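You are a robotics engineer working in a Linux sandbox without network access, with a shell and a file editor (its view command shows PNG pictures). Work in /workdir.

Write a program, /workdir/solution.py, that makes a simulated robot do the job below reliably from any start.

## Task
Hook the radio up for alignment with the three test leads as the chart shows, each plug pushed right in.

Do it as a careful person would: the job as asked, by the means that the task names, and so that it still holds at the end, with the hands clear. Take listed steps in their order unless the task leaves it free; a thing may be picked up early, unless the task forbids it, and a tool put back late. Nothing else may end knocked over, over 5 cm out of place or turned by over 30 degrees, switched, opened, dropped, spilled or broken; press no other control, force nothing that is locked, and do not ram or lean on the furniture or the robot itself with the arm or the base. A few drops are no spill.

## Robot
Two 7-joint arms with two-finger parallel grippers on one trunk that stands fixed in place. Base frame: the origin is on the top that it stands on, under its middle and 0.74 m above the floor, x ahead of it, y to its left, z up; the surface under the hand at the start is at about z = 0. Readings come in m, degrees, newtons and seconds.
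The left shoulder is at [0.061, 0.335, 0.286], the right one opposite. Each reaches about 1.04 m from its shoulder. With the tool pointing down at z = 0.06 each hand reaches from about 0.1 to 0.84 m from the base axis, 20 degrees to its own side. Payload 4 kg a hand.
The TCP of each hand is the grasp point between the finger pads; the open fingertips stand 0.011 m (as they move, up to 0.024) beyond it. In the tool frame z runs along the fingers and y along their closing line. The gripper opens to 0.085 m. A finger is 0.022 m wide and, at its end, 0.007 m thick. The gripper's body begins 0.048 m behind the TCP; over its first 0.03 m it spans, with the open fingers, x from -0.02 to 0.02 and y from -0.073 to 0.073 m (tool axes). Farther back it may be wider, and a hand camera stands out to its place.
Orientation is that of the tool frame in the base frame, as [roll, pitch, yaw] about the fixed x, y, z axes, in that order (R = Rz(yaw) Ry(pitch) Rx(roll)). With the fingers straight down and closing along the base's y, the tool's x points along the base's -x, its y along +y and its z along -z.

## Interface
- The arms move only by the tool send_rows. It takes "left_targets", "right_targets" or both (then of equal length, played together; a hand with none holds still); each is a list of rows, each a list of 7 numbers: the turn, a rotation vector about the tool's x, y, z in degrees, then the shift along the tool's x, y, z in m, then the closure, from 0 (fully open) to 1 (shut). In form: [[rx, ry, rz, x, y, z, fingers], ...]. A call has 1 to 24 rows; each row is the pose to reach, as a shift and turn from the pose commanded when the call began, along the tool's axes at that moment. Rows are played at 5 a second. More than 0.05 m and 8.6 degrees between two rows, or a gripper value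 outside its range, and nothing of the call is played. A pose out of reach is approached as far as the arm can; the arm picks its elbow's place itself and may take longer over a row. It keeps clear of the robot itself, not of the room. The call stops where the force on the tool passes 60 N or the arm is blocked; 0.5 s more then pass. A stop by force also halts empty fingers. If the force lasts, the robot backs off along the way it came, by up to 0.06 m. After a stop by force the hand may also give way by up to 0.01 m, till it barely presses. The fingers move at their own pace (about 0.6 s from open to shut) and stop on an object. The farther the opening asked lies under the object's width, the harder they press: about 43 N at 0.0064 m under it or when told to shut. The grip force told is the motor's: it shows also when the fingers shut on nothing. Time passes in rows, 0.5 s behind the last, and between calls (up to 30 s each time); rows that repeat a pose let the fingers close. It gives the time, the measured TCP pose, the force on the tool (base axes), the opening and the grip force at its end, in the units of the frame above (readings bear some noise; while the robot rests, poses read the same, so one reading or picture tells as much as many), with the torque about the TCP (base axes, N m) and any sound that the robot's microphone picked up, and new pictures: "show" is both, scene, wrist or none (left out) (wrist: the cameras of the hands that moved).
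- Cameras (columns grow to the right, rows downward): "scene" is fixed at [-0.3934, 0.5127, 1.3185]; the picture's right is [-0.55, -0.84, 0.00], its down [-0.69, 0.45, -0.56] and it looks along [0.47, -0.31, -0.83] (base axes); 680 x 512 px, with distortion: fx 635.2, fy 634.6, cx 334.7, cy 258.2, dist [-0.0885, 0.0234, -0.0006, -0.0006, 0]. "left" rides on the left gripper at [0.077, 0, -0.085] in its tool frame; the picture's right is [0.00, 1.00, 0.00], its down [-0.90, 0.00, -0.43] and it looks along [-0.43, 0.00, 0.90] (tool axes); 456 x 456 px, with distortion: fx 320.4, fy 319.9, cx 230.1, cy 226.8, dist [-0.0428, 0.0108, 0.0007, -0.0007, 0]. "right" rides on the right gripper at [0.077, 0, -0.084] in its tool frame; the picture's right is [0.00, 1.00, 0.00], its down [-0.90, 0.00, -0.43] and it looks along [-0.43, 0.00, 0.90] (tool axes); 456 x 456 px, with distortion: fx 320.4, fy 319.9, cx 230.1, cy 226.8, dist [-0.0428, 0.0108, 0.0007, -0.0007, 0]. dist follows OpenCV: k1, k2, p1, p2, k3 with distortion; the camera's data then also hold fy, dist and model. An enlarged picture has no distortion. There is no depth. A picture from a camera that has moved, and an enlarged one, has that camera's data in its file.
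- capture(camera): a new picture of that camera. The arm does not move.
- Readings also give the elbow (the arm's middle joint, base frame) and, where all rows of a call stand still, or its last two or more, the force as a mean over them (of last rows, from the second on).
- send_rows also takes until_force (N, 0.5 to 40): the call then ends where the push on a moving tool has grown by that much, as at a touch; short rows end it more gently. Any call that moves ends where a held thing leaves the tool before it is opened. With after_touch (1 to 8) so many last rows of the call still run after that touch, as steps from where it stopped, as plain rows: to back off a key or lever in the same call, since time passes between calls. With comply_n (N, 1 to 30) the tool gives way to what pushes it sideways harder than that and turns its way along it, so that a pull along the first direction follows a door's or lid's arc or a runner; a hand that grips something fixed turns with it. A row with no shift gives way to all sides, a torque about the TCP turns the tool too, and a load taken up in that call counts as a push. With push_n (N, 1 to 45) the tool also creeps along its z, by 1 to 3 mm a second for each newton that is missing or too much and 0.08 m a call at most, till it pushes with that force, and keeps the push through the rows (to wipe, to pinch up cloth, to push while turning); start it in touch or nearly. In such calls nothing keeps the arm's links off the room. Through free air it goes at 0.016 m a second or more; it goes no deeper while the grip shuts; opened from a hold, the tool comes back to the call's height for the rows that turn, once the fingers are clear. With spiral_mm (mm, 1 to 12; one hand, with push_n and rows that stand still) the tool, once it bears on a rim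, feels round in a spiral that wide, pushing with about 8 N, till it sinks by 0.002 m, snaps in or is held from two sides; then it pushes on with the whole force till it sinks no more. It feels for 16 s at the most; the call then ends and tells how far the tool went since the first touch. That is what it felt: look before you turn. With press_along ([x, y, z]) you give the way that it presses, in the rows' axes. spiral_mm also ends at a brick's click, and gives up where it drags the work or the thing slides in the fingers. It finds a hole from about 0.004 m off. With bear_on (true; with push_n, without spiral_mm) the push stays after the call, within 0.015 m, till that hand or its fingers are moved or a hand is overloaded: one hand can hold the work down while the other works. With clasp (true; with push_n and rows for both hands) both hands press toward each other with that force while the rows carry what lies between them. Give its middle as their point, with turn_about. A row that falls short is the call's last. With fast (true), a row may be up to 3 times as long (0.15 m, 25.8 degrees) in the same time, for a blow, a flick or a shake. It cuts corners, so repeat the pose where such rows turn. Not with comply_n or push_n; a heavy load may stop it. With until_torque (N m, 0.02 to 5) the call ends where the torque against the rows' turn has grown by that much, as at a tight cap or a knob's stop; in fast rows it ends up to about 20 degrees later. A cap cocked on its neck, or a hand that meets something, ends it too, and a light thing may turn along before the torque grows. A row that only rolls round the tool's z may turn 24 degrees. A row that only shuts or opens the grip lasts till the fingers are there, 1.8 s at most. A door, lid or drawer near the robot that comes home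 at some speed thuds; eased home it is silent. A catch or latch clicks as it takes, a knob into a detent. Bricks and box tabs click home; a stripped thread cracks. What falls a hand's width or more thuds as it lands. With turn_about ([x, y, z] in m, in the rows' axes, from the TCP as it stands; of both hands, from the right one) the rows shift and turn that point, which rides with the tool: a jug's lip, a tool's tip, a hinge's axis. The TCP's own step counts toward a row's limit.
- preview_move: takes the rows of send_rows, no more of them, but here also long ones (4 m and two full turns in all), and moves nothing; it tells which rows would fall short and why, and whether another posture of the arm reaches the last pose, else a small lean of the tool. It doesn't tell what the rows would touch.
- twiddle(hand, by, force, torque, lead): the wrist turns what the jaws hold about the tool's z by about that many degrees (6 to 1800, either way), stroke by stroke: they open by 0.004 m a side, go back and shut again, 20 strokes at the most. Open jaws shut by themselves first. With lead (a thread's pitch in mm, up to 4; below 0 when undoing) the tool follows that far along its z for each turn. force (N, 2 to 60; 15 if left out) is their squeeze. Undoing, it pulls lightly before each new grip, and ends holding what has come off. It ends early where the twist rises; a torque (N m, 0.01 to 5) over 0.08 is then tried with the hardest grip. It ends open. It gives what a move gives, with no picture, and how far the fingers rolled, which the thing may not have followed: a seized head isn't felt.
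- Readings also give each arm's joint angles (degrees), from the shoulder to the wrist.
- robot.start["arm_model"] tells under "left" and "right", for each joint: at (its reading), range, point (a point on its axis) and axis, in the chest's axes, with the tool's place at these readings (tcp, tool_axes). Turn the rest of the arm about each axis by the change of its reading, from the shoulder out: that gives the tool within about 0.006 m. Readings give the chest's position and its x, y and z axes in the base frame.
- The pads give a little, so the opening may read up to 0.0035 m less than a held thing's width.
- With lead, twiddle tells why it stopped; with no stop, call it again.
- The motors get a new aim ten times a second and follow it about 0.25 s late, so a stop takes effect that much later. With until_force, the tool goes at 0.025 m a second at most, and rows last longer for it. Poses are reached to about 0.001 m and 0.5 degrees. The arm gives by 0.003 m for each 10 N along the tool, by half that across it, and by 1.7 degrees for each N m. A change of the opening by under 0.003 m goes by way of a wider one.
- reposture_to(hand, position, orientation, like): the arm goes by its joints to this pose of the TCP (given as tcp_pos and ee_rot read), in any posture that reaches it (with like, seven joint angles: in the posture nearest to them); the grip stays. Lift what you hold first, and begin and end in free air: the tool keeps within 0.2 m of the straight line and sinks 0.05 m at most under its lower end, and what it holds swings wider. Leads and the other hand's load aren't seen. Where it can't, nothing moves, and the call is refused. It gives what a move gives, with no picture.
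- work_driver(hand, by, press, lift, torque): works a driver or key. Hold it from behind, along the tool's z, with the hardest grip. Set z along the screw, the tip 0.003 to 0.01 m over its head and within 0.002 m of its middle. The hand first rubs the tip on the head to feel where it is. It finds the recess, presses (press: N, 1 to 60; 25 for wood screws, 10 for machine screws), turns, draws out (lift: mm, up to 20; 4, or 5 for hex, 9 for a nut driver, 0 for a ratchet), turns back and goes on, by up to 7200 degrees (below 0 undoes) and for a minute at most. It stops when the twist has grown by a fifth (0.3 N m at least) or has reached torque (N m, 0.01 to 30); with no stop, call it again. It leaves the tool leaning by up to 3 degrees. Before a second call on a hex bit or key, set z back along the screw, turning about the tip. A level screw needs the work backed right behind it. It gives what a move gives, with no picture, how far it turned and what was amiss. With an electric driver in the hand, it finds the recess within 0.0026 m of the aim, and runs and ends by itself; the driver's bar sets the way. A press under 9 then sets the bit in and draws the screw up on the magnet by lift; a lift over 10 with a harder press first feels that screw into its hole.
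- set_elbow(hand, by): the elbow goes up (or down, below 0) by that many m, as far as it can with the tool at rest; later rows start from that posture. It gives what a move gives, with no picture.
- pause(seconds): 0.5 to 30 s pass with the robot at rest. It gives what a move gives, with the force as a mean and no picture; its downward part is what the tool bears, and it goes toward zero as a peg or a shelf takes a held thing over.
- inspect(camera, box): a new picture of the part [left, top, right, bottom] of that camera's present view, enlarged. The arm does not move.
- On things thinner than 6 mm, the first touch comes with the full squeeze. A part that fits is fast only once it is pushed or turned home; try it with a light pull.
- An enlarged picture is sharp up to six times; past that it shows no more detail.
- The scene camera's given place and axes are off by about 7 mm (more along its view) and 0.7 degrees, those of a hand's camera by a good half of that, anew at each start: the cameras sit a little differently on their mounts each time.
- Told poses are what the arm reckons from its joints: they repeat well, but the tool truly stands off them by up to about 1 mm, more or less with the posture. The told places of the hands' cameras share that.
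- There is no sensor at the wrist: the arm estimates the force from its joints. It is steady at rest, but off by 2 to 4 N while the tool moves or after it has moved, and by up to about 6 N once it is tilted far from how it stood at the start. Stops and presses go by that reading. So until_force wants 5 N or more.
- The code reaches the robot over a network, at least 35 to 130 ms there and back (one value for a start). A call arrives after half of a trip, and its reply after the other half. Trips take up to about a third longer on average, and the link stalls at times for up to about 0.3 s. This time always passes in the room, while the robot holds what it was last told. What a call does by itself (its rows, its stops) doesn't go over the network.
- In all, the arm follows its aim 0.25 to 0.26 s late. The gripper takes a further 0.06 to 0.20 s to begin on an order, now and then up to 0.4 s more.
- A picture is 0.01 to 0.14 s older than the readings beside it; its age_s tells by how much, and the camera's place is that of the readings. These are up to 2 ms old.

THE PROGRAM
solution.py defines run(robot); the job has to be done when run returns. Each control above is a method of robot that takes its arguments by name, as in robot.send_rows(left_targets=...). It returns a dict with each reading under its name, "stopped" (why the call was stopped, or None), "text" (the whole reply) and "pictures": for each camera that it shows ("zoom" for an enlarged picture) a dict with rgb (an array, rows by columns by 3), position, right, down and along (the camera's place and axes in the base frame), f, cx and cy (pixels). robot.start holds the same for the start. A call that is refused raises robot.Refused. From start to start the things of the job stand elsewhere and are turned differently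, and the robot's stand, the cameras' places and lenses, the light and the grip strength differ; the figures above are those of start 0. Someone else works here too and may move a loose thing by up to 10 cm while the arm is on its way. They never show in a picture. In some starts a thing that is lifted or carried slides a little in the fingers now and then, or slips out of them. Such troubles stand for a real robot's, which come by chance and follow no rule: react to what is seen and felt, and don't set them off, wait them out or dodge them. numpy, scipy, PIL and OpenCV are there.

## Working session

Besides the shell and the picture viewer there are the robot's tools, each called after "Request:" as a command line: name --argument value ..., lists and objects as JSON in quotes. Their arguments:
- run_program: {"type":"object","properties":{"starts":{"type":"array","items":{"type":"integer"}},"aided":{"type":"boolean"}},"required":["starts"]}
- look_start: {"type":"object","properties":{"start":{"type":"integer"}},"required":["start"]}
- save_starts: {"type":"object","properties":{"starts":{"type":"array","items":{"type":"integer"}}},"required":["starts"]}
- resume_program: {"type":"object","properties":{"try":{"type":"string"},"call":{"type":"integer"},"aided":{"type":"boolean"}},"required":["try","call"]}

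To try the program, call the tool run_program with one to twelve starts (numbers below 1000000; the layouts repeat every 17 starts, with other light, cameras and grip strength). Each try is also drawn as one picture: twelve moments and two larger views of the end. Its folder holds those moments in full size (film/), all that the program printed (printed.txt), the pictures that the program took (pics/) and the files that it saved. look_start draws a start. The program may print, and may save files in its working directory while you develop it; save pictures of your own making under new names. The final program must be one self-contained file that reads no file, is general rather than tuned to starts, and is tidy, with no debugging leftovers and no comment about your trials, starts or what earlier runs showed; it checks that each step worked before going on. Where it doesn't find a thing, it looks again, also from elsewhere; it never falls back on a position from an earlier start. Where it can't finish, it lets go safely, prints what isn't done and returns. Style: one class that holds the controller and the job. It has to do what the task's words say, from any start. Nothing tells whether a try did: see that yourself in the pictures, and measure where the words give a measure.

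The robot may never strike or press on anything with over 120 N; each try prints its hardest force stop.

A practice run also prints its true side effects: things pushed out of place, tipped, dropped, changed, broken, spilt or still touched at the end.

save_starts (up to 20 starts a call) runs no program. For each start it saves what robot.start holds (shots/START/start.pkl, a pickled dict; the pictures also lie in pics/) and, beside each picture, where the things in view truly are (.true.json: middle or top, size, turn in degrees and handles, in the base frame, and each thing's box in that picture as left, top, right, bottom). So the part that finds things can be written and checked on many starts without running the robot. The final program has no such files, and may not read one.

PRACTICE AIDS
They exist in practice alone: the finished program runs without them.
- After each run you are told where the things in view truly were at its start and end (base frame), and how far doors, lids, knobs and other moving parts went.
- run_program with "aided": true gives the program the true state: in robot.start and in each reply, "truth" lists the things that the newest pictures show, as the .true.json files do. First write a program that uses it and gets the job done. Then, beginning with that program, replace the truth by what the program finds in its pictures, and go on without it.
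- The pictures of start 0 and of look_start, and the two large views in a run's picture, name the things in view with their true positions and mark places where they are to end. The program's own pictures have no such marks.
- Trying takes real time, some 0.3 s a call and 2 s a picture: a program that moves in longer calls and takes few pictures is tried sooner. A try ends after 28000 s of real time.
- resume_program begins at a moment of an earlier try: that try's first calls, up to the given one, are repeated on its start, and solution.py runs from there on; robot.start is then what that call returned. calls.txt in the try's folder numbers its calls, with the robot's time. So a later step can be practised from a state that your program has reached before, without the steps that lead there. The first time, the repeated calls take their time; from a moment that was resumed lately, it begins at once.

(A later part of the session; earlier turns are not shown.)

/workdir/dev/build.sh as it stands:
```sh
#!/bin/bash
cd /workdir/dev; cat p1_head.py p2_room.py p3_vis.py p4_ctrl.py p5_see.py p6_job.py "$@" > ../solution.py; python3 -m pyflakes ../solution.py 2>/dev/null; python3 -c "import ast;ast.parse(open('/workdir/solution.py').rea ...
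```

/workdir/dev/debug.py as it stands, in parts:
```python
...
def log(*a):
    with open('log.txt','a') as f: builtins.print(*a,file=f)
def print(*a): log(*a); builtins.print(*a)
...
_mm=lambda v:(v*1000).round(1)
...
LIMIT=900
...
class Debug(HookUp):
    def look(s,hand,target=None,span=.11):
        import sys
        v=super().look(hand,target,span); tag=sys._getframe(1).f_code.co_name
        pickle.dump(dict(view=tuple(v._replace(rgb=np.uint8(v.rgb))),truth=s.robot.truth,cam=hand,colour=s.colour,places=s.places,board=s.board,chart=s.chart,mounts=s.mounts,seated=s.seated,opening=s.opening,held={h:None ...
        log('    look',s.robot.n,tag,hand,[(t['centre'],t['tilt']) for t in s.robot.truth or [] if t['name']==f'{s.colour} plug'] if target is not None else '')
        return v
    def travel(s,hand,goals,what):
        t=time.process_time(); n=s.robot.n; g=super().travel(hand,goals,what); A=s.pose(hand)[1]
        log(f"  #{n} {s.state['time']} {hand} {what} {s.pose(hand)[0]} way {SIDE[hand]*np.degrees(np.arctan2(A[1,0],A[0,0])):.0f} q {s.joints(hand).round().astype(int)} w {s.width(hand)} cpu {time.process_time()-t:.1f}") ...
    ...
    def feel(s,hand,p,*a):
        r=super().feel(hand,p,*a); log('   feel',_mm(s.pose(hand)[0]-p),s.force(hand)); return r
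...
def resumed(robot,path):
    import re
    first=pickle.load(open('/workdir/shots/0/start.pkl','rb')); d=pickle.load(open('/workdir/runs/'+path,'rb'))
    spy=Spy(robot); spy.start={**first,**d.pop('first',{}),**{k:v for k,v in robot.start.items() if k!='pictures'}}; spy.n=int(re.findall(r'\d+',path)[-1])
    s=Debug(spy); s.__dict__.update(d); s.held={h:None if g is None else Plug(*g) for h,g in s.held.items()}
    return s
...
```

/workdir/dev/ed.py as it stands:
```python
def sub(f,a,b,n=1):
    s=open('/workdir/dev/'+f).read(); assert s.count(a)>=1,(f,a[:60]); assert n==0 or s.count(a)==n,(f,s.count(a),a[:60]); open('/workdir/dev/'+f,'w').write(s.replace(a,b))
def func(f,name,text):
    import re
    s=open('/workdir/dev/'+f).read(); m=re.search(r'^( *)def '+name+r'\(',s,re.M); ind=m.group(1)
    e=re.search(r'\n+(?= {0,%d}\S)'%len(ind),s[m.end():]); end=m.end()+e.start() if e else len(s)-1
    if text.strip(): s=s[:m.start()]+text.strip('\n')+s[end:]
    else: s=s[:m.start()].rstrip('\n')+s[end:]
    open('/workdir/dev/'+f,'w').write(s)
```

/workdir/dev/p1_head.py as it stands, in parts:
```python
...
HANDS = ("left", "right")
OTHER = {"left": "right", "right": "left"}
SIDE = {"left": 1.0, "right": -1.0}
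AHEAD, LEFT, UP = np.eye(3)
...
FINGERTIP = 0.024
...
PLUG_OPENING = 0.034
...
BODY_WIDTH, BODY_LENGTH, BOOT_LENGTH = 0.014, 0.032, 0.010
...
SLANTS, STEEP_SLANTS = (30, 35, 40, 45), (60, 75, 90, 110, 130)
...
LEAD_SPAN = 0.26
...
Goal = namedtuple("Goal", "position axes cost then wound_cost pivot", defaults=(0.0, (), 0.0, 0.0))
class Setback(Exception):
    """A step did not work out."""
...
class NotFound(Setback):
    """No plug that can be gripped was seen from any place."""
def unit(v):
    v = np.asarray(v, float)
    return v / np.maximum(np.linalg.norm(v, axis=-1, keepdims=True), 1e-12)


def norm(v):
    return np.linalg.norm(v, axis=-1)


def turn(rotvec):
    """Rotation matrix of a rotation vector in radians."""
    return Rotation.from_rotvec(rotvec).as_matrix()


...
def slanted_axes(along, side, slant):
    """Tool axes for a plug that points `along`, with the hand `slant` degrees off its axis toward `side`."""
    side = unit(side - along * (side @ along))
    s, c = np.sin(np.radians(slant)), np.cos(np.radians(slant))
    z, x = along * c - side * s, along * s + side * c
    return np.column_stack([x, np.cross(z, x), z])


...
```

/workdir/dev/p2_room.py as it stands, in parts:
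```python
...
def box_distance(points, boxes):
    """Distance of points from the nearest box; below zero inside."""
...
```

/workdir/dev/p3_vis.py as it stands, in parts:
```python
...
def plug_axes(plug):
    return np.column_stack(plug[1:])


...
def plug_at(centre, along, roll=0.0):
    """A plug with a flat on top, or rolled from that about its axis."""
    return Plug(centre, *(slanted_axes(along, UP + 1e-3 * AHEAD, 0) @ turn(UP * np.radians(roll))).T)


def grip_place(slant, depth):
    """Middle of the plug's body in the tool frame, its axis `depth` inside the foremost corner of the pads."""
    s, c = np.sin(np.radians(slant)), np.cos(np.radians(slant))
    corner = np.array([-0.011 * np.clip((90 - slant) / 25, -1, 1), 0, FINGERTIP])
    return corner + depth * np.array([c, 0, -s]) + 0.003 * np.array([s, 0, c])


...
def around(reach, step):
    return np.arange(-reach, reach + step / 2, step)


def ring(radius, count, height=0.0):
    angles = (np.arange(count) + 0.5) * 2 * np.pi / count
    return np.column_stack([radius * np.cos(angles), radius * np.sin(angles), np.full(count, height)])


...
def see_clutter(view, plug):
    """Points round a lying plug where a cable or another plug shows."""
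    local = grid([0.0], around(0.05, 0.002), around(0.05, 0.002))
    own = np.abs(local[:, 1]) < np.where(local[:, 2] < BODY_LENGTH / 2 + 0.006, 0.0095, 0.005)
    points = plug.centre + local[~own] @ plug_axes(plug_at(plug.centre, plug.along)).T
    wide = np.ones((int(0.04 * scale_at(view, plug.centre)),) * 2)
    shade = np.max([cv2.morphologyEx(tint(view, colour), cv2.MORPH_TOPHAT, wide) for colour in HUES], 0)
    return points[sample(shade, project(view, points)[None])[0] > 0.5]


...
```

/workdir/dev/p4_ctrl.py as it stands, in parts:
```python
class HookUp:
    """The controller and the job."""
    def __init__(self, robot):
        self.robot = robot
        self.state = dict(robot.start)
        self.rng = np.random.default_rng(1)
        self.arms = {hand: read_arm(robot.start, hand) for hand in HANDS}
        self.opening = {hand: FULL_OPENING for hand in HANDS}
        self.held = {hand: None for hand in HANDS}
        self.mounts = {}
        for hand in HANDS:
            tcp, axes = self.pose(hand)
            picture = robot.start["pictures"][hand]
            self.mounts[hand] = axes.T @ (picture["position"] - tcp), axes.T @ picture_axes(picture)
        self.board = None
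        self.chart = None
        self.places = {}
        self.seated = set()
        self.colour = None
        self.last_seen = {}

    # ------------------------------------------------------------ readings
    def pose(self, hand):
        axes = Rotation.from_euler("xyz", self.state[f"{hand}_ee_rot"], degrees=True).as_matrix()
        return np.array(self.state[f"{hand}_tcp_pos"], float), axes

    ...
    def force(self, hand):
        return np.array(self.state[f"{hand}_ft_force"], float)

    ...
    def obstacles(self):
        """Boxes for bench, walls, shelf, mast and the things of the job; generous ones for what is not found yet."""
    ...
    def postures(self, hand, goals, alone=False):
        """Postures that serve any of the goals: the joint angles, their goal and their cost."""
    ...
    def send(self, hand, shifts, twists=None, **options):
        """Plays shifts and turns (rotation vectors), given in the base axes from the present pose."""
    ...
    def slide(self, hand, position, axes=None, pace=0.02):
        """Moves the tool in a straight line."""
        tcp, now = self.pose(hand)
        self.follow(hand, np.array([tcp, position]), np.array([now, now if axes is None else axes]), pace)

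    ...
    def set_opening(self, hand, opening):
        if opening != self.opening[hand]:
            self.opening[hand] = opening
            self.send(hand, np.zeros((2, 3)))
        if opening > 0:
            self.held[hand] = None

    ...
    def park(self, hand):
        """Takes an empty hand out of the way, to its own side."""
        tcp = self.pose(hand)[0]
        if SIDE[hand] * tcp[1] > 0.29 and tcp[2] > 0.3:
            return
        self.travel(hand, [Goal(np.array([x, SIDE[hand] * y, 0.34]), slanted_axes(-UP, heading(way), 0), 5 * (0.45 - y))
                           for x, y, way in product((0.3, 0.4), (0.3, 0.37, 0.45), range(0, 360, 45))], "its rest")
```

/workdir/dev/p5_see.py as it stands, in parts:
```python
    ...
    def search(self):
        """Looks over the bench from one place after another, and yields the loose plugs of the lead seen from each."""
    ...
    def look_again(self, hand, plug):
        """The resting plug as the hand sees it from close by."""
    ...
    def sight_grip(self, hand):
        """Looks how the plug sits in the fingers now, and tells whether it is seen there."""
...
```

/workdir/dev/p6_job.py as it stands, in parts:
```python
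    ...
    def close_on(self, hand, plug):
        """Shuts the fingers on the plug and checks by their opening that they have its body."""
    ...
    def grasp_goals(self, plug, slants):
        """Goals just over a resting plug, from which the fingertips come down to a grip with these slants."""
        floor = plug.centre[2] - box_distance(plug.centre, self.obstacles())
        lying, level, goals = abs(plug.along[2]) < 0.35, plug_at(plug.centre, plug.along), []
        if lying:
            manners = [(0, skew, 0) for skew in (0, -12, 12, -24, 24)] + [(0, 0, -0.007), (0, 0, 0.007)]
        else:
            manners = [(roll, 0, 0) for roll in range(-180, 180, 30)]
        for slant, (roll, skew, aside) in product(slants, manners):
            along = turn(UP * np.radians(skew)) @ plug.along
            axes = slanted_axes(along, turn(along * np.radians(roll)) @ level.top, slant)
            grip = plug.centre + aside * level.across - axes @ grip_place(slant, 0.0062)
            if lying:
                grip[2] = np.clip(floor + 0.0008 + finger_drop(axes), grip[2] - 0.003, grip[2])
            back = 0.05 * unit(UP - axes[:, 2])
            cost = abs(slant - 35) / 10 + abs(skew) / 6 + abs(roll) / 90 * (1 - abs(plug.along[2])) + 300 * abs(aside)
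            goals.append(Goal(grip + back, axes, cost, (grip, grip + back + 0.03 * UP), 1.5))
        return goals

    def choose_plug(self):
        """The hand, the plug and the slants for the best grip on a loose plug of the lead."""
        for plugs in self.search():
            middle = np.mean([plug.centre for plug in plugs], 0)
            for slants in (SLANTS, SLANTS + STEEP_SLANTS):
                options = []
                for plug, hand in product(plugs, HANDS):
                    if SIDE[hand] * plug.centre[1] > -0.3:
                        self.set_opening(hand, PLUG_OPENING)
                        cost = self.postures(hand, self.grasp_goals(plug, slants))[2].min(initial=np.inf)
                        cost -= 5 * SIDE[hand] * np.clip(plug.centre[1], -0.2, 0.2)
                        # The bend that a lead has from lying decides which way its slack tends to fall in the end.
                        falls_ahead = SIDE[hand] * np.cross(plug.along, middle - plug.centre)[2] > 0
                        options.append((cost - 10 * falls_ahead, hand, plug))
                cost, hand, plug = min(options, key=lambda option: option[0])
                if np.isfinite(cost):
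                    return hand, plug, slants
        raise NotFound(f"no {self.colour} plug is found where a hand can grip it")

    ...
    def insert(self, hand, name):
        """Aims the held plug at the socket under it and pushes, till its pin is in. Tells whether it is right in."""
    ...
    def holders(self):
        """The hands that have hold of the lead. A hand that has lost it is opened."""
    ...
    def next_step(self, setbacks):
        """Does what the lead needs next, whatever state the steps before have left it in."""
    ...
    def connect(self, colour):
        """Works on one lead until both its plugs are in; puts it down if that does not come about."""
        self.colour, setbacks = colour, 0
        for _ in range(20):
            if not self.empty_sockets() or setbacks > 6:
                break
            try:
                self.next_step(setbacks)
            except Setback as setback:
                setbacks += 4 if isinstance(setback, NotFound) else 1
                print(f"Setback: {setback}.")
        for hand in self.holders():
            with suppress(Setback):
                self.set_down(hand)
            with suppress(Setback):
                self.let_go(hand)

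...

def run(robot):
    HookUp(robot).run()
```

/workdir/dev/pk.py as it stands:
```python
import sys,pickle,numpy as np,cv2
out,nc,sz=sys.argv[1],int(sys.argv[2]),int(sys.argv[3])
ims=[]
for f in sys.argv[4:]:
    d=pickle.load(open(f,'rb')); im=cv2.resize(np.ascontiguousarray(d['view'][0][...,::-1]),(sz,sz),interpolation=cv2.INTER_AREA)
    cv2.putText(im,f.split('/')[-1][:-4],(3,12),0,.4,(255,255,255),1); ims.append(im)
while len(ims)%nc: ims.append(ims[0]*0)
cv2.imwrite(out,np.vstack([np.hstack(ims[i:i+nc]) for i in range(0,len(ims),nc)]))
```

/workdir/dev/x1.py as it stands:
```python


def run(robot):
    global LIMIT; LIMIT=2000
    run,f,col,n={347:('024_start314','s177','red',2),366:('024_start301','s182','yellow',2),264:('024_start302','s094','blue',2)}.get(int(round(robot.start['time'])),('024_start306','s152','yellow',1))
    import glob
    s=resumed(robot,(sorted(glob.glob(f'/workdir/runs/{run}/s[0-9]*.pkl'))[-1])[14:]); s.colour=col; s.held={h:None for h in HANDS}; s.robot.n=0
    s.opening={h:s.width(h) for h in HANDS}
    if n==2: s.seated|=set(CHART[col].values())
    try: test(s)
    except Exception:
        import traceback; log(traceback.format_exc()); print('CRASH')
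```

View /workdir/dev/v.png

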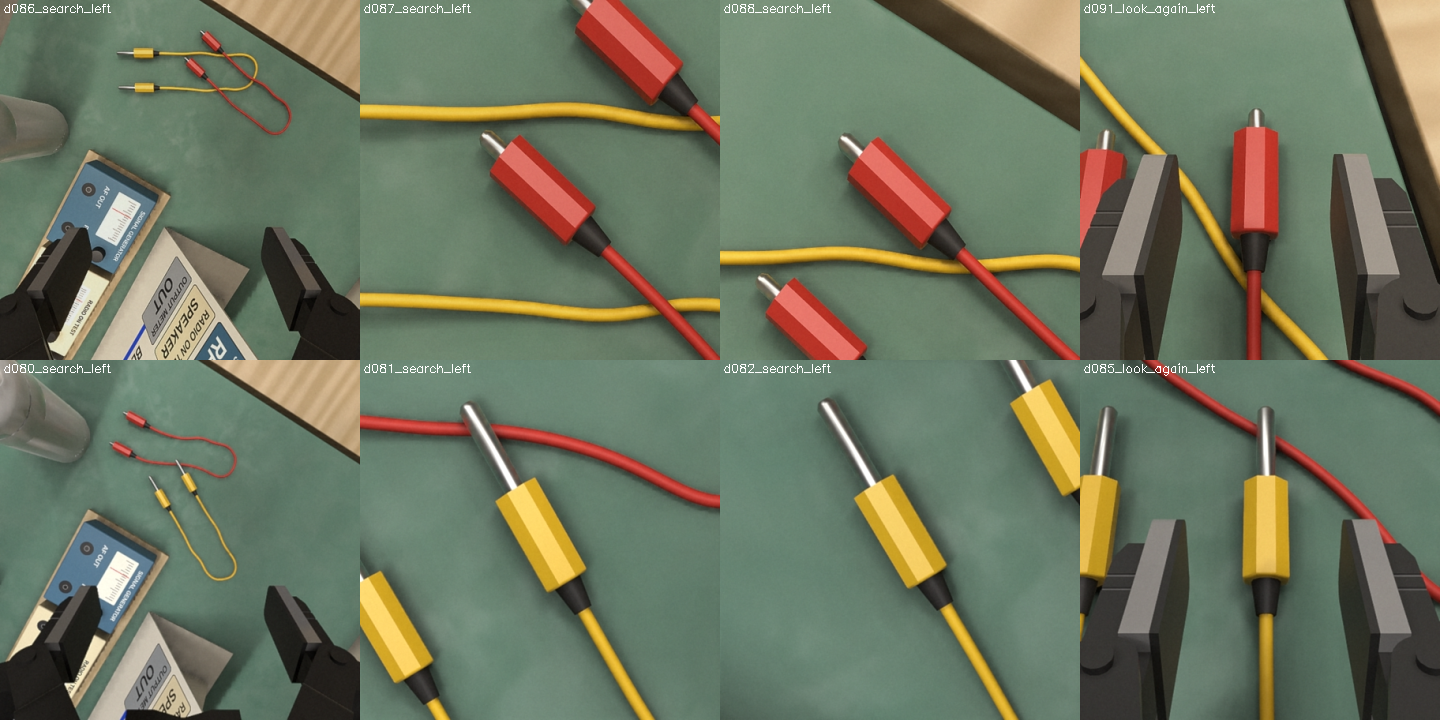

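```bash
cd /workdir && python3 - <<'E'
import sys; sys.path.insert(0,'dev')
from ed import *
sub('p3_vis.py','around(0.05, 0.002), around(0.05, 0.002))','around(0.05, 0.002), around(0.07, 0.002))')
sub('p3_vis.py','''def grip_place(''','''def is_lying(plug):
    return abs(plug.along[2]) < 0.35


def crowding(plug, points):
    """How many of the points are where the fingers come down and close on a lying plug."""
    local = (points - plug.centre) @ plug_axes(plug_at(plug.centre, plug.along))
    return np.count_nonzero((np.abs(local[:, 1]) < 0.025) & (np.abs(local[:, 2] + 0.004) < 0.016))


def grip_place(''')
sub('p6_job.py','lying, level, goals = abs(plug.along[2]) < 0.35, plug_at','lying, level, goals = is_lying(plug), plug_at')
func('p6_job.py','choose_plug','''
    def choose_grip(self, plugs):
        """The hand, the plug and the slants for the best grip on one of the plugs; None if there is no grip."""
        middle = np.mean([plug.centre for plug in plugs], 0)
        for slants in (SLANTS, SLANTS + STEEP_SLANTS):
            options = []
            for plug, hand in product(plugs, HANDS):
                if SIDE[hand] * plug.centre[1] > -0.3:
                    self.set_opening(hand, PLUG_OPENING)
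                    cost = self.postures(hand, self.grasp_goals(plug, slants))[2].min(initial=np.inf)
                    cost -= 5 * SIDE[hand] * np.clip(plug.centre[1], -0.2, 0.2)
                    # The bend that a lead has from lying decides which way its slack tends to fall in the end.
                    falls_ahead = SIDE[hand] * np.cross(plug.along, middle - plug.centre)[2] > 0
                    options.append((cost - 10 * falls_ahead, hand, plug))
            cost, hand, plug = min(options, key=lambda option: option[0])
            if np.isfinite(cost):
                return hand, plug, slants
        return None

    def draw_aside(self, hand, plug, clutter):
        """Puts the shut fingertips on a lying plug that is hemmed in, and draws it to where it has more room."""
        anchor, level, goals = self.anchor(hand), unit(plug.along * [1, 1, 0]), []
        touch = plug.centre + UP * (BODY_WIDTH / 2 + FINGERTIP)
        for length, veer, facing in product((0.045, -0.045), (0, -15, 15, -30, 30), (level, -level)):
            shift = length * turn(UP * np.radians(veer)) @ level
            there = plug._replace(centre=plug.centre + shift)
            room = box_distance(there.centre + np.vstack([ring(0.008, 8), ring(0.025, 8)]), self.obstacles())
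            cost = crowding(there, clutter) / 5 + np.sum(np.abs(room - BODY_WIDTH / 2) > 0.003) + 2 * (length < 0)
            if is_lying(plug) and (anchor is None or norm(there.centre - anchor) < LEAD_SPAN):
                goals.append(Goal(touch + 0.04 * UP, slanted_axes(-UP, facing, 0), cost, (touch, touch + shift)))
        self.draws += 1
        self.park(OTHER[hand])
        self.set_opening(hand, 0.0)
        shift = self.travel(hand, goals, f"draw the {self.colour} plug aside").then[1] - touch
        if self.feel(hand, touch) < 0.005:
            self.send(hand, np.outer(np.clip(np.arange(-3, 14) / 12, 0, 1), shift), push_n=6)
        self.slide(hand, self.pose(hand)[0] + 0.06 * UP)
''')
func('p6_job.py','pick_up','''
    def take(self, hand, plug, slants):
        """Takes the plug off whatever it lies on, unless it first needs more room for the fingers."""
        self.park(OTHER[hand])
        for _ in range(4):
            goal = self.travel(hand, self.grasp_goals(plug, slants), f"the {self.colour} plug")
            before, plug = plug, self.look_again(hand, plug)
            if norm(plug.centre - before.centre) < 0.008 and plug.along @ before.along > 0.99:
                break
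        else:
            raise Setback(f"the {self.colour} plug does not stay in place")
        shift, clutter = plug.centre - before.centre, see_clutter(self.look(hand, plug.centre, 0.16), plug)
        if is_lying(plug) and crowding(plug, clutter) > 4 and self.draws < 3:
            self.draw_aside(hand, plug, clutter)
        elif self.feel(hand, goal.then[0] + shift) > 0.004:
            self.slide(hand, goal.position)
            self.draw_aside(hand, plug, clutter)
        else:
            self.close_on(hand, plug)
            self.slide(hand, goal.then[1] + shift, pace=0.015)

    def pick_up(self):
        """Finds a loose plug of the lead and takes it, or makes room for that."""
        for plugs in self.search():
            grip = self.choose_grip(plugs)
            if grip:
                return self.take(*grip)
            for hand, plug in product(HANDS if plugs[0].centre[1] > 0 else HANDS[::-1], plugs):
                with suppress(Setback):
                    return self.draw_aside(hand, plug, np.zeros((0, 3)))
        raise NotFound(f"no {self.colour} plug is found where a hand can grip it")
''')
sub('p6_job.py','self.colour, setbacks = colour, 0','self.colour, self.draws, setbacks = colour, 0, 0')
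sub('p4_ctrl.py','''        self.colour = None
''','''        self.colour = None
        self.draws = 0
''')
open('dev/x1.py','w').write('''
def run(robot):
    global LIMIT; LIMIT=2000
    s=resumed(robot,open('/workdir/dev/resume.txt').read().strip())
    try:
        for k in range(5):
            if s.holders(): break
            try: s.next_step(0)
            except Setback as e: print('Setback',e)
        for h in s.holders(): s.sight_grip(h)
    except Exception:
        import traceback; log(traceback.format_exc()); print('CRASH')
''')
E
ls runs/029_start35004/s1*.pkl; echo 029_start35004/s155.pkl > dev/resume.txt; bash dev/build.sh debug.py x1.py
```

```text
runs/029_start35004/s110.pkl
runs/029_start35004/s131.pkl
runs/029_start35004/s155.pkl
runs/029_start35004/s165.pkl
runs/029_start35004/s174.pkl
runs/029_start35004/s183.pkl
runs/029_start35004/s192.pkl
1645 ../solution.py
```

Request:
resume_program --try "029_start35004" --call 155 --aided true

```text
start 35004: the program ran to its end; ended at 423 s after 77 calls; force stops 0; side effects: tr red a is still touched; picture: runs/030_start35004/film.png
truly, at the start (base frame, m): red test lead middle [0.378, 0.461, 0.003]; red plug middle [0.264, 0.485, 0.007], turned -89.0 degrees; red plug middle [0.265, 0.43, 0.007], turned -89.0 degrees; yellow test lead middle [0.472, 0.406, 0.003]; yellow plug middle [0.347, 0.419, 0.007], turned -85.0 degrees; yellow plug middle [0.353, 0.365, 0.007], turned -83.0 degrees; blue test lead middle [0.246, -0.508, 0.003]; blue plug middle [0.117, -0.516, 0.007], turned -63.0 degrees; blue plug middle [0.142, -0.565, 0.007], turned -63.0 degrees; signal generator middle [0.222, 0.145, 0.046], turned -90.0 degrees; test speaker middle [0.225, -0.4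, 0.04], turned -90.0 degrees; portable radio middle [0.223, -0.035, 0.046], turned -90.0 degrees; hook-up chart middle [0.44, -0.143, 0.133], turned -91.0 degrees
truly, at the end (base frame, m): red test lead middle [0.307, 0.361, 0.027]; red plug middle [0.42, 0.401, 0.085], turned 120.0 degrees; red plug middle [0.374, 0.408, 0.007], turned 87.0 degrees; yellow test lead middle [0.235, -0.166, 0.104]; yellow plug middle [0.184, -0.095, 0.074], turned 140.0 degrees; yellow plug middle [0.184, -0.23, 0.074], turned 30.0 degrees; blue test lead middle [0.233, -0.342, 0.101]; blue plug middle [0.184, -0.29, 0.074], turned 137.0 degrees; blue plug middle [0.185, -0.4, 0.074], turned 41.0 degrees; test speaker middle [0.225, -0.4, 0.04], turned -90.0 degrees; yellow polishing cloth middle [0.569, 0.661, 0.017], its own corners [[0.551, 0.666, 0.001], [0.525, 0.591, 0.001], [0.628, 0.652, 0.001], [0.66, 0.713, 0.001]], 22% lying open; signal generator middle [0.222, 0.145, 0.046], turned -90.0 degrees; output meter middle [0.224, -0.23, 0.046], turned -90.0 degrees; hook-up chart middle [0.44, -0.143, 0.133], turned -91.0 degrees
```

```bash
cd /workdir && cut -c1-190 runs/030_start35004/log.txt | grep -v "search left $"; python3 dev/pk.py dev/v.png 4 340 runs/030_start35004/d*take*; ls -la dev/v.png
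```

```text
 STEP after call 155 red
  #155 266.6 right its rest [ 0.299 -0.451  0.339] way 45 q [  1  -7  25 107   3  80 -22] w 0.0341 cpu 0.5
  #157 272.3 left look for the red lead [0.251 0.279 0.355] way 90 q [ -11  -13  -34  108    7   88 -112] w 0.0852 cpu 0.6
    look 160 search left [([0.391, 0.392, 0.007], 90), ([0.377, 0.406, 0.007], 90)]
      see_plug [391.5 389.6   7.2] [ 0.87  0.5  -0.  ] 0.92
  #161 278.5 left the red plug [0.39  0.388 0.075] way 30 q [-27  29 -22 125  21  30 -41] w 0.0336 cpu 0.7
    look 163 look_again left [([0.391, 0.392, 0.007], 90), ([0.377, 0.406, 0.007], 90)]
      see_plug [390.9 392.2   7.1] [ 0.87  0.49 -0.  ] 0.86
    look 164 take left [([0.391, 0.392, 0.007], 90), ([0.377, 0.406, 0.007], 90)]
  #165 282.1 left draw the red plug aside [0.391 0.392 0.079] way 29 q [-28  28 -22 124  20  31 -39] w 0.0 cpu 0.8
   feel [ 0.   0.3 -0.1] [-1.7  0.1  2.2]
 STEP after call 169 red
  #170 295.2 left look for the red lead [0.323 0.352 0.356] way 30 q [-24 -17 -19 112   1  70 -25] w 0.0847 cpu 0.6
    look 173 search left [([0.405, 0.398, 0.007], 90), ([0.377, 0.406, 0.007], 90)]
      see_plug [403.4 396.9   7.2] [0.87 0.5  0.  ] 0.98
  #174 300.8 left the red plug [0.401 0.396 0.074] way 30 q [-19  28 -10 123  10  29 -29] w 0.0343 cpu 0.7
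    look 176 look_again left [([0.405, 0.398, 0.007], 90), ([0.377, 0.406, 0.007], 90)]
      see_plug [404.6 397.8   7. ] [ 0.87  0.5  -0.  ] 0.91
    look 177 take left [([0.405, 0.398, 0.007], 90), ([0.377, 0.406, 0.007], 90)]
  #178 304.4 left draw the red plug aside [0.404 0.397 0.079] way 30 q [-19  28 -10 122  10  30 -29] w 0.0 cpu 0.8
   feel [-0.5  0.  -0.1] [-1.2 -1.   2.3]
 STEP after call 182 red
  #183 317.3 left look for the red lead [0.334 0.359 0.355] way 30 q [-17 -15 -14 111   3  70 -27] w 0.0852 cpu 0.5
    look 186 search left [([0.413, 0.402, 0.007], 90), ([0.377, 0.407, 0.007], 90)]
      see_plug [411.4 401.2   6.8] [0.84 0.54 0.  ] 0.98
    look 187 search left [([0.413, 0.402, 0.007], 90), ([0.377, 0.407, 0.007], 90)]
      see_plug [375.6 406.2   7.1] [ 1.    0.01 -0.  ] 0.97
  #188 336.2 left the red plug [0.388 0.364 0.065] way 58 q [ 24  62 -29 139  87  84 160] w 0.0336 cpu 0.6
    look 192 look_again left [([0.413, 0.402, 0.007], 90), ([0.377, 0.407, 0.007], 90)]
      see_plug [413.1 402.1   7.1] [ 0.83  0.55 -0.  ] 0.75
    look 193 take left [([0.413, 0.402, 0.007], 90), ([0.377, 0.407, 0.007], 90)]
  #194 347.1 left draw the red plug aside [0.413 0.402 0.078] way -147 q [-31  31 -27 120  25  34 134] w 0.0 cpu 0.7
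   feel [-0.5  0.1 -0.2] [-0.7 -2.2  0.5]
 STEP after call 199 red
  #200 361.9 left look for the red lead [0.374 0.47  0.355] way -60 q [-50   5 -14  94 -14  82  98] w 0.0852 cpu 0.6
    look 203 search left [([0.421, 0.403, 0.007], 90), ([0.377, 0.407, 0.007], 90)]
      see_plug [420.2 405.5   6.8] [ 0.84  0.54 -0.  ] 0.95
    look 204 search left [([0.421, 0.403, 0.007], 90), ([0.377, 0.407, 0.007], 90)]
      see_plug [376.7 409.2   7. ] [ 1.    0.01 -0.  ] 0.98
  #205 377.4 left the red plug [0.396 0.37  0.065] way 57 q [ 19  63 -33 139  89  89 161] w 0.0343 cpu 0.6
    look 209 look_again left [([0.421, 0.403, 0.007], 90), ([0.377, 0.407, 0.007], 90)]
      see_plug [421.  403.7   7.1] [ 0.84  0.54 -0.  ] 0.77
    look 210 take left [([0.421, 0.403, 0.007], 90), ([0.377, 0.407, 0.007], 90)]
   feel [1.6 0.  4.6] [ 2.4 -3.1  8. ]
  #213 392.9 left draw the red plug aside [0.421 0.405 0.078] way -147 q [-35  33 -32 118  30  36 129] w 0.0 cpu 0.8
   feel [-1.  -0.1 -0.1] [-0.7 -2.7 -0.2]
 STEP after call 218 red
  #219 409.6 left look for the red lead [0.354 0.446 0.354] way -30 q [-52  -5 -15 104 -16  75  70] w 0.0847 cpu 0.6
    look 223 search left [([0.426, 0.405, 0.007], 90), ([0.374, 0.407, 0.007], 90)]
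      see_plug [424.8 406.1   7.2] [0.86 0.51 0.  ] 0.96
    look 224 search left [([0.426, 0.405, 0.007], 90), ([0.374, 0.407, 0.007], 90)]
      see_plug [373.5 408.9   7.2] [ 1.   -0.05 -0.  ] 0.98
  #225 416.1 left the red plug [0.415 0.401 0.076] way 31 q [  4  25  14 135  -1   7 -22] w 0.0341 cpu 0.6
    look 227 look_again left [([0.426, 0.405, 0.007], 90), ([0.374, 0.407, 0.007], 90)]
      see_plug [425.7 405.1   6.8] [ 0.86  0.51 -0.  ] 0.88
    look 228 take left [([0.426, 0.405, 0.007], 90), ([0.374, 0.407, 0.007], 90)]
   feel [-0.2  0.1  0.1] [ 0.5 -1.8  0.3]
    look 232 sight_grip left [([0.42, 0.401, 0.085], 90), ([0.374, 0.408, 0.007], 90)]
      see_gripped [-0.6 -0.3 -2.3] sw -22.5 0.59
      held left slant 52.1 [ 7.4 -0.3 -0.7]
-rw-r--r-- 1 agent agent 640222 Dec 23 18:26 dev/v.png
```

View /workdir/dev/v.png

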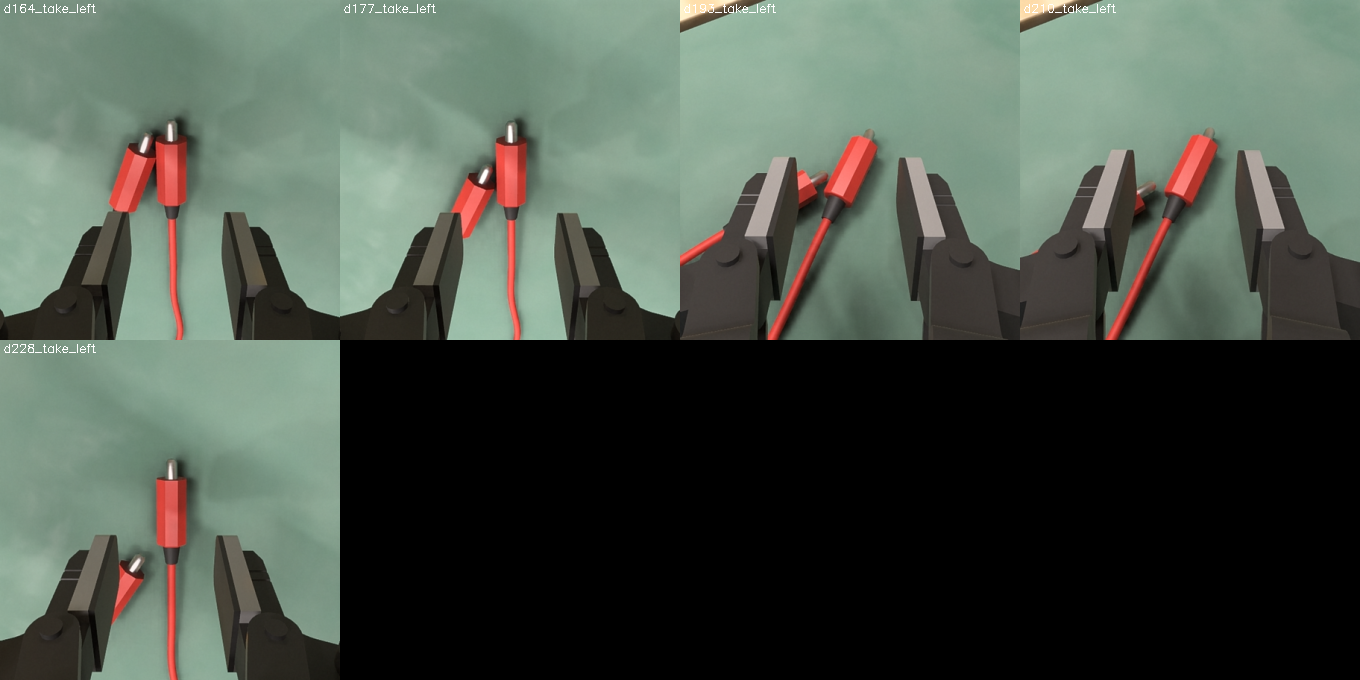

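```bash
cd /workdir && python3 - <<'E'
import sys; sys.path.insert(0,'dev')
from ed import *
func('p6_job.py','draw_aside','''
    def draw_aside(self, hand, plug, clutter):
        """Sets the gap between the fingertips on top of a plug that is hemmed in, and draws it to a freer place."""
        anchor, level, goals = self.anchor(hand), plug_at(plug.centre, unit(plug.along * [1, 1, 0])), []
        touch = plug.centre + UP * (BODY_WIDTH / 2 + FINGERTIP - 0.001)
        for shift in np.vstack([ring(0.022, 14), ring(0.04, 14)])[:, :2] @ [level.along, level.across]:
            there = plug._replace(centre=plug.centre + shift)
            room = box_distance(there.centre + np.vstack([ring(0.008, 8), ring(0.028, 8)]), self.obstacles())
            shoved = np.sum(norm(clutter - plug.centre - shift / 2) < 0.012)
            cost = (crowding(there, clutter) + shoved) / 5 + np.sum(np.abs(room - BODY_WIDTH / 2) > 0.003)
            if is_lying(plug) and (anchor is None or norm(there.centre - anchor) < LEAD_SPAN):
                goals += [Goal(touch + 0.04 * UP, slanted_axes(-UP, facing, 0), cost - 20 * shift @ level.along,
                               (touch, touch + shift)) for facing in (level.along, -level.along)]
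        self.draws += 1
        self.park(OTHER[hand])
        self.set_opening(hand, 0.009)
        shift = self.travel(hand, goals, f"draw the {self.colour} plug aside").then[1] - touch
        if self.feel(hand, touch) < 0.005:
            self.send(hand, np.outer(np.clip(np.arange(-3, 14) / 12, 0, 1), shift), push_n=6)
        self.slide(hand, self.pose(hand)[0] + 0.06 * UP)
''')
E
cat >> dev/debug.py <<'E'
def _send(s,hand,shifts,*a,**k):
    r=HookUp.send(s,hand,shifts,*a,**k)
    if 'push_n' in k: log('   drew',_mm(shifts[-1]),s.pose(hand)[0],s.force(hand))
    return r
Debug.send=_send
E
bash dev/build.sh debug.py x1.py
```

```text
1651 ../solution.py
```

Request:
resume_program --try "029_start35004" --call 155 --aided true

```text
start 35004: the program ran to its end; ended at 364 s after 47 calls; force stops 0; side effects: tr red a is still touched; picture: runs/031_start35004/film.png
truly, at the start (base frame, m): red test lead middle [0.378, 0.461, 0.003]; red plug middle [0.264, 0.485, 0.007], turned -89.0 degrees; red plug middle [0.265, 0.43, 0.007], turned -89.0 degrees; yellow test lead middle [0.472, 0.406, 0.003]; yellow plug middle [0.347, 0.419, 0.007], turned -85.0 degrees; yellow plug middle [0.353, 0.365, 0.007], turned -83.0 degrees; blue test lead middle [0.246, -0.508, 0.003]; blue plug middle [0.117, -0.516, 0.007], turned -63.0 degrees; blue plug middle [0.142, -0.565, 0.007], turned -63.0 degrees; signal generator middle [0.222, 0.145, 0.046], turned -90.0 degrees; test speaker middle [0.225, -0.4, 0.04], turned -90.0 degrees; portable radio middle [0.223, -0.035, 0.046], turned -90.0 degrees; hook-up chart middle [0.44, -0.143, 0.133], turned -91.0 degrees
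truly, at the end (base frame, m): red test lead middle [0.329, 0.331, 0.025]; red plug middle [0.429, 0.386, 0.08], turned 145.0 degrees; red plug middle [0.385, 0.413, 0.007], turned 108.0 degrees; yellow test lead middle [0.235, -0.166, 0.104]; yellow plug middle [0.184, -0.095, 0.074], turned 140.0 degrees; yellow plug middle [0.184, -0.23, 0.074], turned 30.0 degrees; blue test lead middle [0.233, -0.342, 0.101]; blue plug middle [0.184, -0.29, 0.074], turned 137.0 degrees; blue plug middle [0.185, -0.4, 0.074], turned 41.0 degrees; signal generator middle [0.222, 0.145, 0.046], turned -90.0 degrees; test speaker middle [0.225, -0.4, 0.04], turned -90.0 degrees; yellow polishing cloth middle [0.569, 0.661, 0.017], its own corners [[0.551, 0.666, 0.001], [0.525, 0.591, 0.001], [0.628, 0.652, 0.001], [0.66, 0.713, 0.001]], 22% lying open; output meter middle [0.224, -0.23, 0.046], turned -90.0 degrees; hook-up chart middle [0.44, -0.143, 0.133], turned -91.0 degrees
Setback stopped in row 5 (left hand): the held thing left the tool; the commanded pose is now the measured one
```

```bash
cd /workdir && cut -c1-190 runs/031_start35004/log.txt | grep -v "search left $\| take "; echo 029_start35004/s079.pkl > dev/resume.txt; ls runs/029_start35004/s0*
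```

```text
 STEP after call 155 red
  #155 266.5 right its rest [ 0.299 -0.451  0.34 ] way 45 q [  1  -7  25 106   3  80 -23] w 0.0341 cpu 0.5
  #157 272.1 left look for the red lead [0.252 0.279 0.355] way 90 q [ -10  -13  -33  108    7   88 -112] w 0.0852 cpu 0.5
    look 160 search left [([0.391, 0.392, 0.007], 90), ([0.377, 0.406, 0.007], 90)]
      see_plug [391.  389.8   7. ] [ 0.87  0.5  -0.  ] 0.91
  #161 278.2 left the red plug [0.389 0.389 0.076] way 30 q [-27  28 -22 125  21  30 -41] w 0.0336 cpu 0.5
    look 163 look_again left [([0.391, 0.392, 0.007], 90), ([0.377, 0.406, 0.007], 90)]
      see_plug [391.  392.1   6.9] [ 0.87  0.5  -0.  ] 0.89
  #165 281.6 left draw the red plug aside [0.391 0.392 0.076] way 30 q [-27  29 -22 125  21  30 -40] w 0.0096 cpu 0.7
   feel [ 0.6 -0.1  0.6] [-0.4 -0.6  1.2]
   drew [38.3 11.7 -0. ] [0.429 0.404 0.033] [-4.2 -1.1  6. ]
   ! 169 290.1 stopped in row 5 (left hand): the held thing left the tool; the commanded pose is now the measured one None 0.0084 0.0341
Setback stopped in row 5 (left hand): the held thing left the tool; the commanded pose is now the measured one
 STEP after call 169 red
  #170 294.9 left look for the red lead [0.35  0.323 0.356] way 60 q [-12  -7 -24 105  12  77 -74] w 0.0852 cpu 0.6
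    look 173 search left [([0.411, 0.396, 0.007], 90), ([0.379, 0.409, 0.007], 90)]
      see_plug [409.8 394.6   7. ] [0.85 0.53 0.  ] 0.97
    look 174 search left [([0.411, 0.396, 0.007], 90), ([0.379, 0.409, 0.007], 90)]
      see_plug [377.9 407.    6.9] [1.   0.02 0.  ] 0.91
  #175 316.0 left the red plug [0.386 0.359 0.065] way 56 q [ 19  66 -38 139  86  93 159] w 0.0336 cpu 0.5
    look 180 look_again left [([0.411, 0.396, 0.007], 90), ([0.379, 0.409, 0.007], 90)]
      see_plug [411.4 396.7   6.8] [ 0.84  0.54 -0.  ] 0.81
  #182 326.9 left draw the red plug aside [0.411 0.396 0.077] way -147 q [-37  34 -36 121  33  36 125] w 0.0091 cpu 0.7
   feel [-0.5 -0.8  0.7] [0.1 0.3 0.1]
   drew [37.6 13.6 -0. ] [0.447 0.409 0.035] [-5.7 -1.5  5.9]
 STEP after call 187 red
  #188 342.0 left look for the red lead [0.373 0.463 0.355] way -60 q [-59   5 -25  94 -13  82  96] w 0.0852 cpu 0.5
    look 191 search left [([0.443, 0.406, 0.007], 90), ([0.379, 0.409, 0.007], 90)]
      see_plug [442.8 408.    7.1] [0.85 0.52 0.  ] 0.93
    look 192 search left [([0.443, 0.406, 0.007], 90), ([0.379, 0.409, 0.007], 90)]
      see_plug [379.1 411.2   7.1] [ 1. -0. -0.] 0.99
  #193 357.4 left the red plug [0.419 0.372 0.066] way 56 q [ 11  66 -40 137  92  96 166] w 0.0341 cpu 0.5
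    look 197 look_again left [([0.443, 0.406, 0.007], 90), ([0.379, 0.409, 0.007], 90)]
      see_plug [443.1 406.3   6.9] [ 0.85  0.53 -0.  ] 0.82
   feel [-0.4  0.1 -0.1] [ 0.2 -3.6 -1.9]
    look 202 sight_grip left [([0.429, 0.385, 0.08], 90), ([0.385, 0.413, 0.007], 90)]
      see_gripped [0.2 0.1 0.8] sw 0.8 0.93
      held left slant 30.6 [6.4 0.1 1. ]
runs/029_start35004/s004.pkl
runs/029_start35004/s015.pkl
runs/029_start35004/s033.pkl
runs/029_start35004/s056.pkl
runs/029_start35004/s079.pkl
runs/029_start35004/s092.pkl
```

```bash
cd /workdir && python3 - <<'E'
import sys; sys.path.insert(0,'dev')
from ed import *
s=open('dev/p6_job.py').read()
if 'self.set_opening(hand, 0.013)' not in s:
  sub('p6_job.py','''push_n=6)
''','''push_n=6)
        self.set_opening(hand, 0.013)
''')
E
cat dev/resume.txt; bash dev/build.sh debug.py x1.py
```

```text
029_start35004/s079.pkl
1652 ../solution.py
```

Request:
resume_program --try "029_start35004" --call 79 --aided true

```text
start 35004: the program ran to its end; ended at 247 s after 64 calls; force stops 0; side effects: tr yellow a is still touched; picture: runs/032_start35004/film.png
truly, at the start (base frame, m): red test lead middle [0.378, 0.461, 0.003]; red plug middle [0.264, 0.485, 0.007], turned -89.0 degrees; red plug middle [0.265, 0.43, 0.007], turned -89.0 degrees; yellow test lead middle [0.472, 0.406, 0.003]; yellow plug middle [0.347, 0.419, 0.007], turned -85.0 degrees; yellow plug middle [0.353, 0.365, 0.007], turned -83.0 degrees; blue test lead middle [0.246, -0.508, 0.003]; blue plug middle [0.117, -0.516, 0.007], turned -63.0 degrees; blue plug middle [0.142, -0.565, 0.007], turned -63.0 degrees; signal generator middle [0.222, 0.145, 0.046], turned -90.0 degrees; test speaker middle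 [0.225, -0.4, 0.04], turned -90.0 degrees; portable radio middle [0.223, -0.035, 0.046], turned -90.0 degrees; hook-up chart middle [0.44, -0.143, 0.133], turned -91.0 degrees
truly, at the end (base frame, m): red test lead middle [0.378, 0.461, 0.003]; red plug middle [0.264, 0.485, 0.007], turned -89.0 degrees; red plug middle [0.265, 0.43, 0.007], turned -89.0 degrees; yellow test lead middle [0.478, 0.401, 0.026]; yellow plug middle [0.368, 0.401, 0.084], turned -80.0 degrees; yellow plug middle [0.353, 0.365, 0.007], turned -84.0 degrees; blue test lead middle [0.233, -0.343, 0.101]; blue plug middle [0.184, -0.29, 0.074], turned 137.0 degrees; blue plug middle [0.185, -0.4, 0.074], turned 41.0 degrees; test speaker middle [0.225, -0.4, 0.04], turned -90.0 degrees; signal generator middle [0.222, 0.145, 0.046], turned -90.0 degrees; yellow polishing cloth middle [0.569, 0.661, 0.017], its own corners [[0.551, 0.666, 0.001], [0.525, 0.591, 0.001], [0.628, 0.652, 0.001], [0.66, 0.713, 0.001]], 22% lying open; output meter middle [0.224, -0.23, 0.046], turned -90.0 degrees; hook-up chart middle [0.44, -0.143, 0.133], turned -91.0 degrees
Setback the yellow plug is not where it was
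Setback the yellow plug is not where it was
Setback the yellow plug is not where it was
```

```bash
cd /workdir && cut -c1-190 $(ls -d runs/03*_start35004 | tail -1)/log.txt | grep -v "search left $\| take "; echo 024_start306/s151.pkl > dev/resume.txt
```

```text
 STEP after call 79 yellow
  #79 140.4 right its rest [ 0.301 -0.45   0.34 ] way -0 q [  3  -7  26 106   3  80  22] w 0.0336 cpu 0.5
  #81 146.1 left look for the yellow lead [0.29  0.289 0.355] way 120 q [   5   -2  -15  102    9   92 -142] w 0.0852 cpu 0.5
    look 84 search left [([0.347, 0.419, 0.007], 90), ([0.353, 0.365, 0.007], 90)]
      see_plug [364.1 363.7   7. ] [-0.99 -0.11 -0.  ] 0.95
    look 85 search left [([0.347, 0.419, 0.007], 90), ([0.353, 0.365, 0.007], 90)]
      see_plug [358.  418.1   6.8] [-1.   -0.08 -0.  ] 0.74
  #86 154.0 left the yellow plug [0.389 0.421 0.072] way -176 q [   1   57   22   83   -8   87 -162] w 0.0341 cpu 0.5
    look 88 look_again left [([0.347, 0.419, 0.007], 90), ([0.353, 0.365, 0.007], 90)]
Setback the yellow plug is not where it was
 STEP after call 88 yellow
  #89 161.2 left look for the yellow lead [0.362 0.286 0.355] way 90 q [  22    2    0   97   14   87 -114] w 0.0852 cpu 0.5
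    look 92 search left [([0.347, 0.419, 0.007], 90), ([0.353, 0.365, 0.007], 90)]
      see_plug [356.6 418.1   6.8] [-1.   -0.08 -0.  ] 0.74
    look 93 search left [([0.347, 0.419, 0.007], 90), ([0.353, 0.365, 0.007], 90)]
      see_plug [362.6 363.8   7.2] [-0.99 -0.11  0.  ] 0.92
  #94 170.3 left the yellow plug [0.388 0.421 0.071] way -176 q [   4   58   28   83  -11   88 -158] w 0.0341 cpu 0.6
    look 97 look_again left [([0.347, 0.419, 0.007], 90), ([0.353, 0.365, 0.007], 90)]
      see_plug [356.8 420.1   7. ] [-1.   -0.08 -0.  ] 0.79
  #99 175.5 left draw the yellow plug aside [0.356 0.42  0.077] way -175 q [   4   26   26  131  -23   28 -144] w 0.0084 cpu 0.7
   feel [ 0.3  0.  -0.3] [-0.7 -0.5  0.5]
   drew [  1.8 -21.9  -0. ] [0.36  0.4   0.036] [-0.1  3.7  6.5]
 STEP after call 104 yellow
  #105 192.1 left look for the yellow lead [0.354 0.339 0.355] way 90 q [  23   -2   10  101   15   84 -106] w 0.0852 cpu 0.5
    look 108 search left [([0.349, 0.399, 0.007], 90), ([0.353, 0.365, 0.007], 90)]
      see_plug [515.2 575.5  57.1] [ 0.93  0.37 -0.  ] 0.00
      see_plug [517.  579.8  42.9] [-0.84 -0.43  0.32] 0.23
    look 109 search left [([0.349, 0.399, 0.007], 90), ([0.353, 0.365, 0.007], 90)]
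      see_plug [576.8 581.6  57.1] [-0.99 -0.11  0.  ] 0.00
      see_plug [561.3 570.8  79.8] [-0.93  0.04 -0.37] 0.00
    look 110 search left [([0.349, 0.399, 0.007], 90), ([0.353, 0.365, 0.007], 90)]
      see_plug [539.8 579.1  56.9] [ 0.99 -0.14 -0.  ] 0.00
      see_plug [542.8 582.   49.7] [ 0.88 -0.27  0.38] 0.00
    look 111 search left [([0.349, 0.399, 0.007], 90), ([0.353, 0.365, 0.007], 90)]
      see_plug [354.3 547.1   8.7] [ 1. -0.  0.] 0.00
      see_plug [351.8 544.2  37.2] [ 0.93 -0.13  0.35] 0.00
    look 112 search left [([0.349, 0.399, 0.007], 90), ([0.353, 0.365, 0.007], 90)]
      see_plug [181.1 561.3   9.6] [-0.01  1.   -0.  ] 0.03
      see_plug [184.5 552.4  -2.8] [-0.93 -0.12  0.34] 0.00
    look 113 search left [([0.349, 0.399, 0.007], 90), ([0.353, 0.365, 0.007], 90)]
      see_plug [270.  547.2   8.9] [ 1.   -0.01  0.01] 0.00
      see_plug [290.1 551.   -0.6] [-0.95 -0.12  0.29] 0.00
  #113 199.0 left look for the yellow lead [0.291 0.289 0.355] way 120 q [  26   -3    4  102    9   92 -142] w 0.0852 cpu 0.4
    look 116 search left [([0.349, 0.399, 0.007], 90), ([0.353, 0.365, 0.007], 90)]
      see_plug [363.4 363.3   7. ] [-0.99 -0.11 -0.  ] 0.96
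    look 117 search left [([0.349, 0.399, 0.007], 90), ([0.353, 0.365, 0.007], 90)]
      see_plug [359.5 397.5   7.1] [-0.99 -0.15 -0.  ] 0.87
  #118 206.7 left the yellow plug [0.391 0.404 0.072] way -171 q [   6   58   31   83  -16   89 -159] w 0.0341 cpu 0.5
    look 120 look_again left [([0.349, 0.399, 0.007], 90), ([0.353, 0.365, 0.007], 90)]
      see_plug [363.1 365.8   6.9] [-0.99 -0.12  0.  ] 0.54
      see_plug [362.9 365.8   6.8] [-0.97 -0.16 -0.21] 0.51
  #120 208.9 left the yellow plug [0.394 0.369 0.071] way -173 q [   9   58   29   84  -16   90 -162] w 0.0341 cpu 0.5
    look 122 look_again left [([0.349, 0.399, 0.007], 90), ([0.353, 0.365, 0.007], 90)]
Setback the yellow plug is not where it was
 STEP after call 122 yellow
  #123 216.3 left look for the yellow lead [0.36  0.286 0.355] way 90 q [  29    2    7   98   14   86 -114] w 0.0852 cpu 0.6
    look 126 search left [([0.349, 0.399, 0.007], 90), ([0.353, 0.365, 0.007], 90)]
      see_plug [363.2 363.9   7.1] [-0.99 -0.11 -0.  ] 0.92
    look 127 search left [([0.349, 0.399, 0.007], 90), ([0.353, 0.365, 0.007], 90)]
      see_plug [359.4 398.1   6.8] [-0.99 -0.15  0.  ] 0.81
  #128 224.6 left the yellow plug [0.39  0.402 0.071] way -171 q [   6   58   31   84  -16   89 -159] w 0.0343 cpu 0.5
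    look 130 look_again left [([0.349, 0.399, 0.007], 90), ([0.353, 0.365, 0.007], 90)]
Setback the yellow plug is not where it was
 STEP after call 130 yellow
  #131 232.0 left look for the yellow lead [0.361 0.287 0.356] way 90 q [  31    2    9   97   14   86 -113] w 0.0847 cpu 0.5
    look 134 search left [([0.349, 0.399, 0.007], 90), ([0.353, 0.365, 0.007], 90)]
      see_plug [359.  398.3   7. ] [-0.99 -0.15 -0.  ] 0.83
    look 135 search left [([0.349, 0.399, 0.007], 90), ([0.353, 0.365, 0.007], 90)]
      see_plug [362.6 364.3   6.9] [-0.99 -0.11  0.  ] 0.91
  #136 240.1 left the yellow plug [0.39  0.403 0.072] way -172 q [   7   59   33   84  -17   90 -158] w 0.0341 cpu 0.5
    look 138 look_again left [([0.349, 0.399, 0.007], 90), ([0.353, 0.365, 0.007], 90)]
      see_plug [359.  399.8   7. ] [-0.99 -0.15 -0.  ] 0.94
   feel [1.  0.2 2. ] [0.1 2.4 7.2]
    look 143 sight_grip left [([0.368, 0.401, 0.084], 90), ([0.353, 0.365, 0.007], 90)]
      see_gripped [ 0.2 -0.1  0.2] sw -0.2 0.94
      held left slant 45.0 [ 6.7 -0.1  0.3]
```

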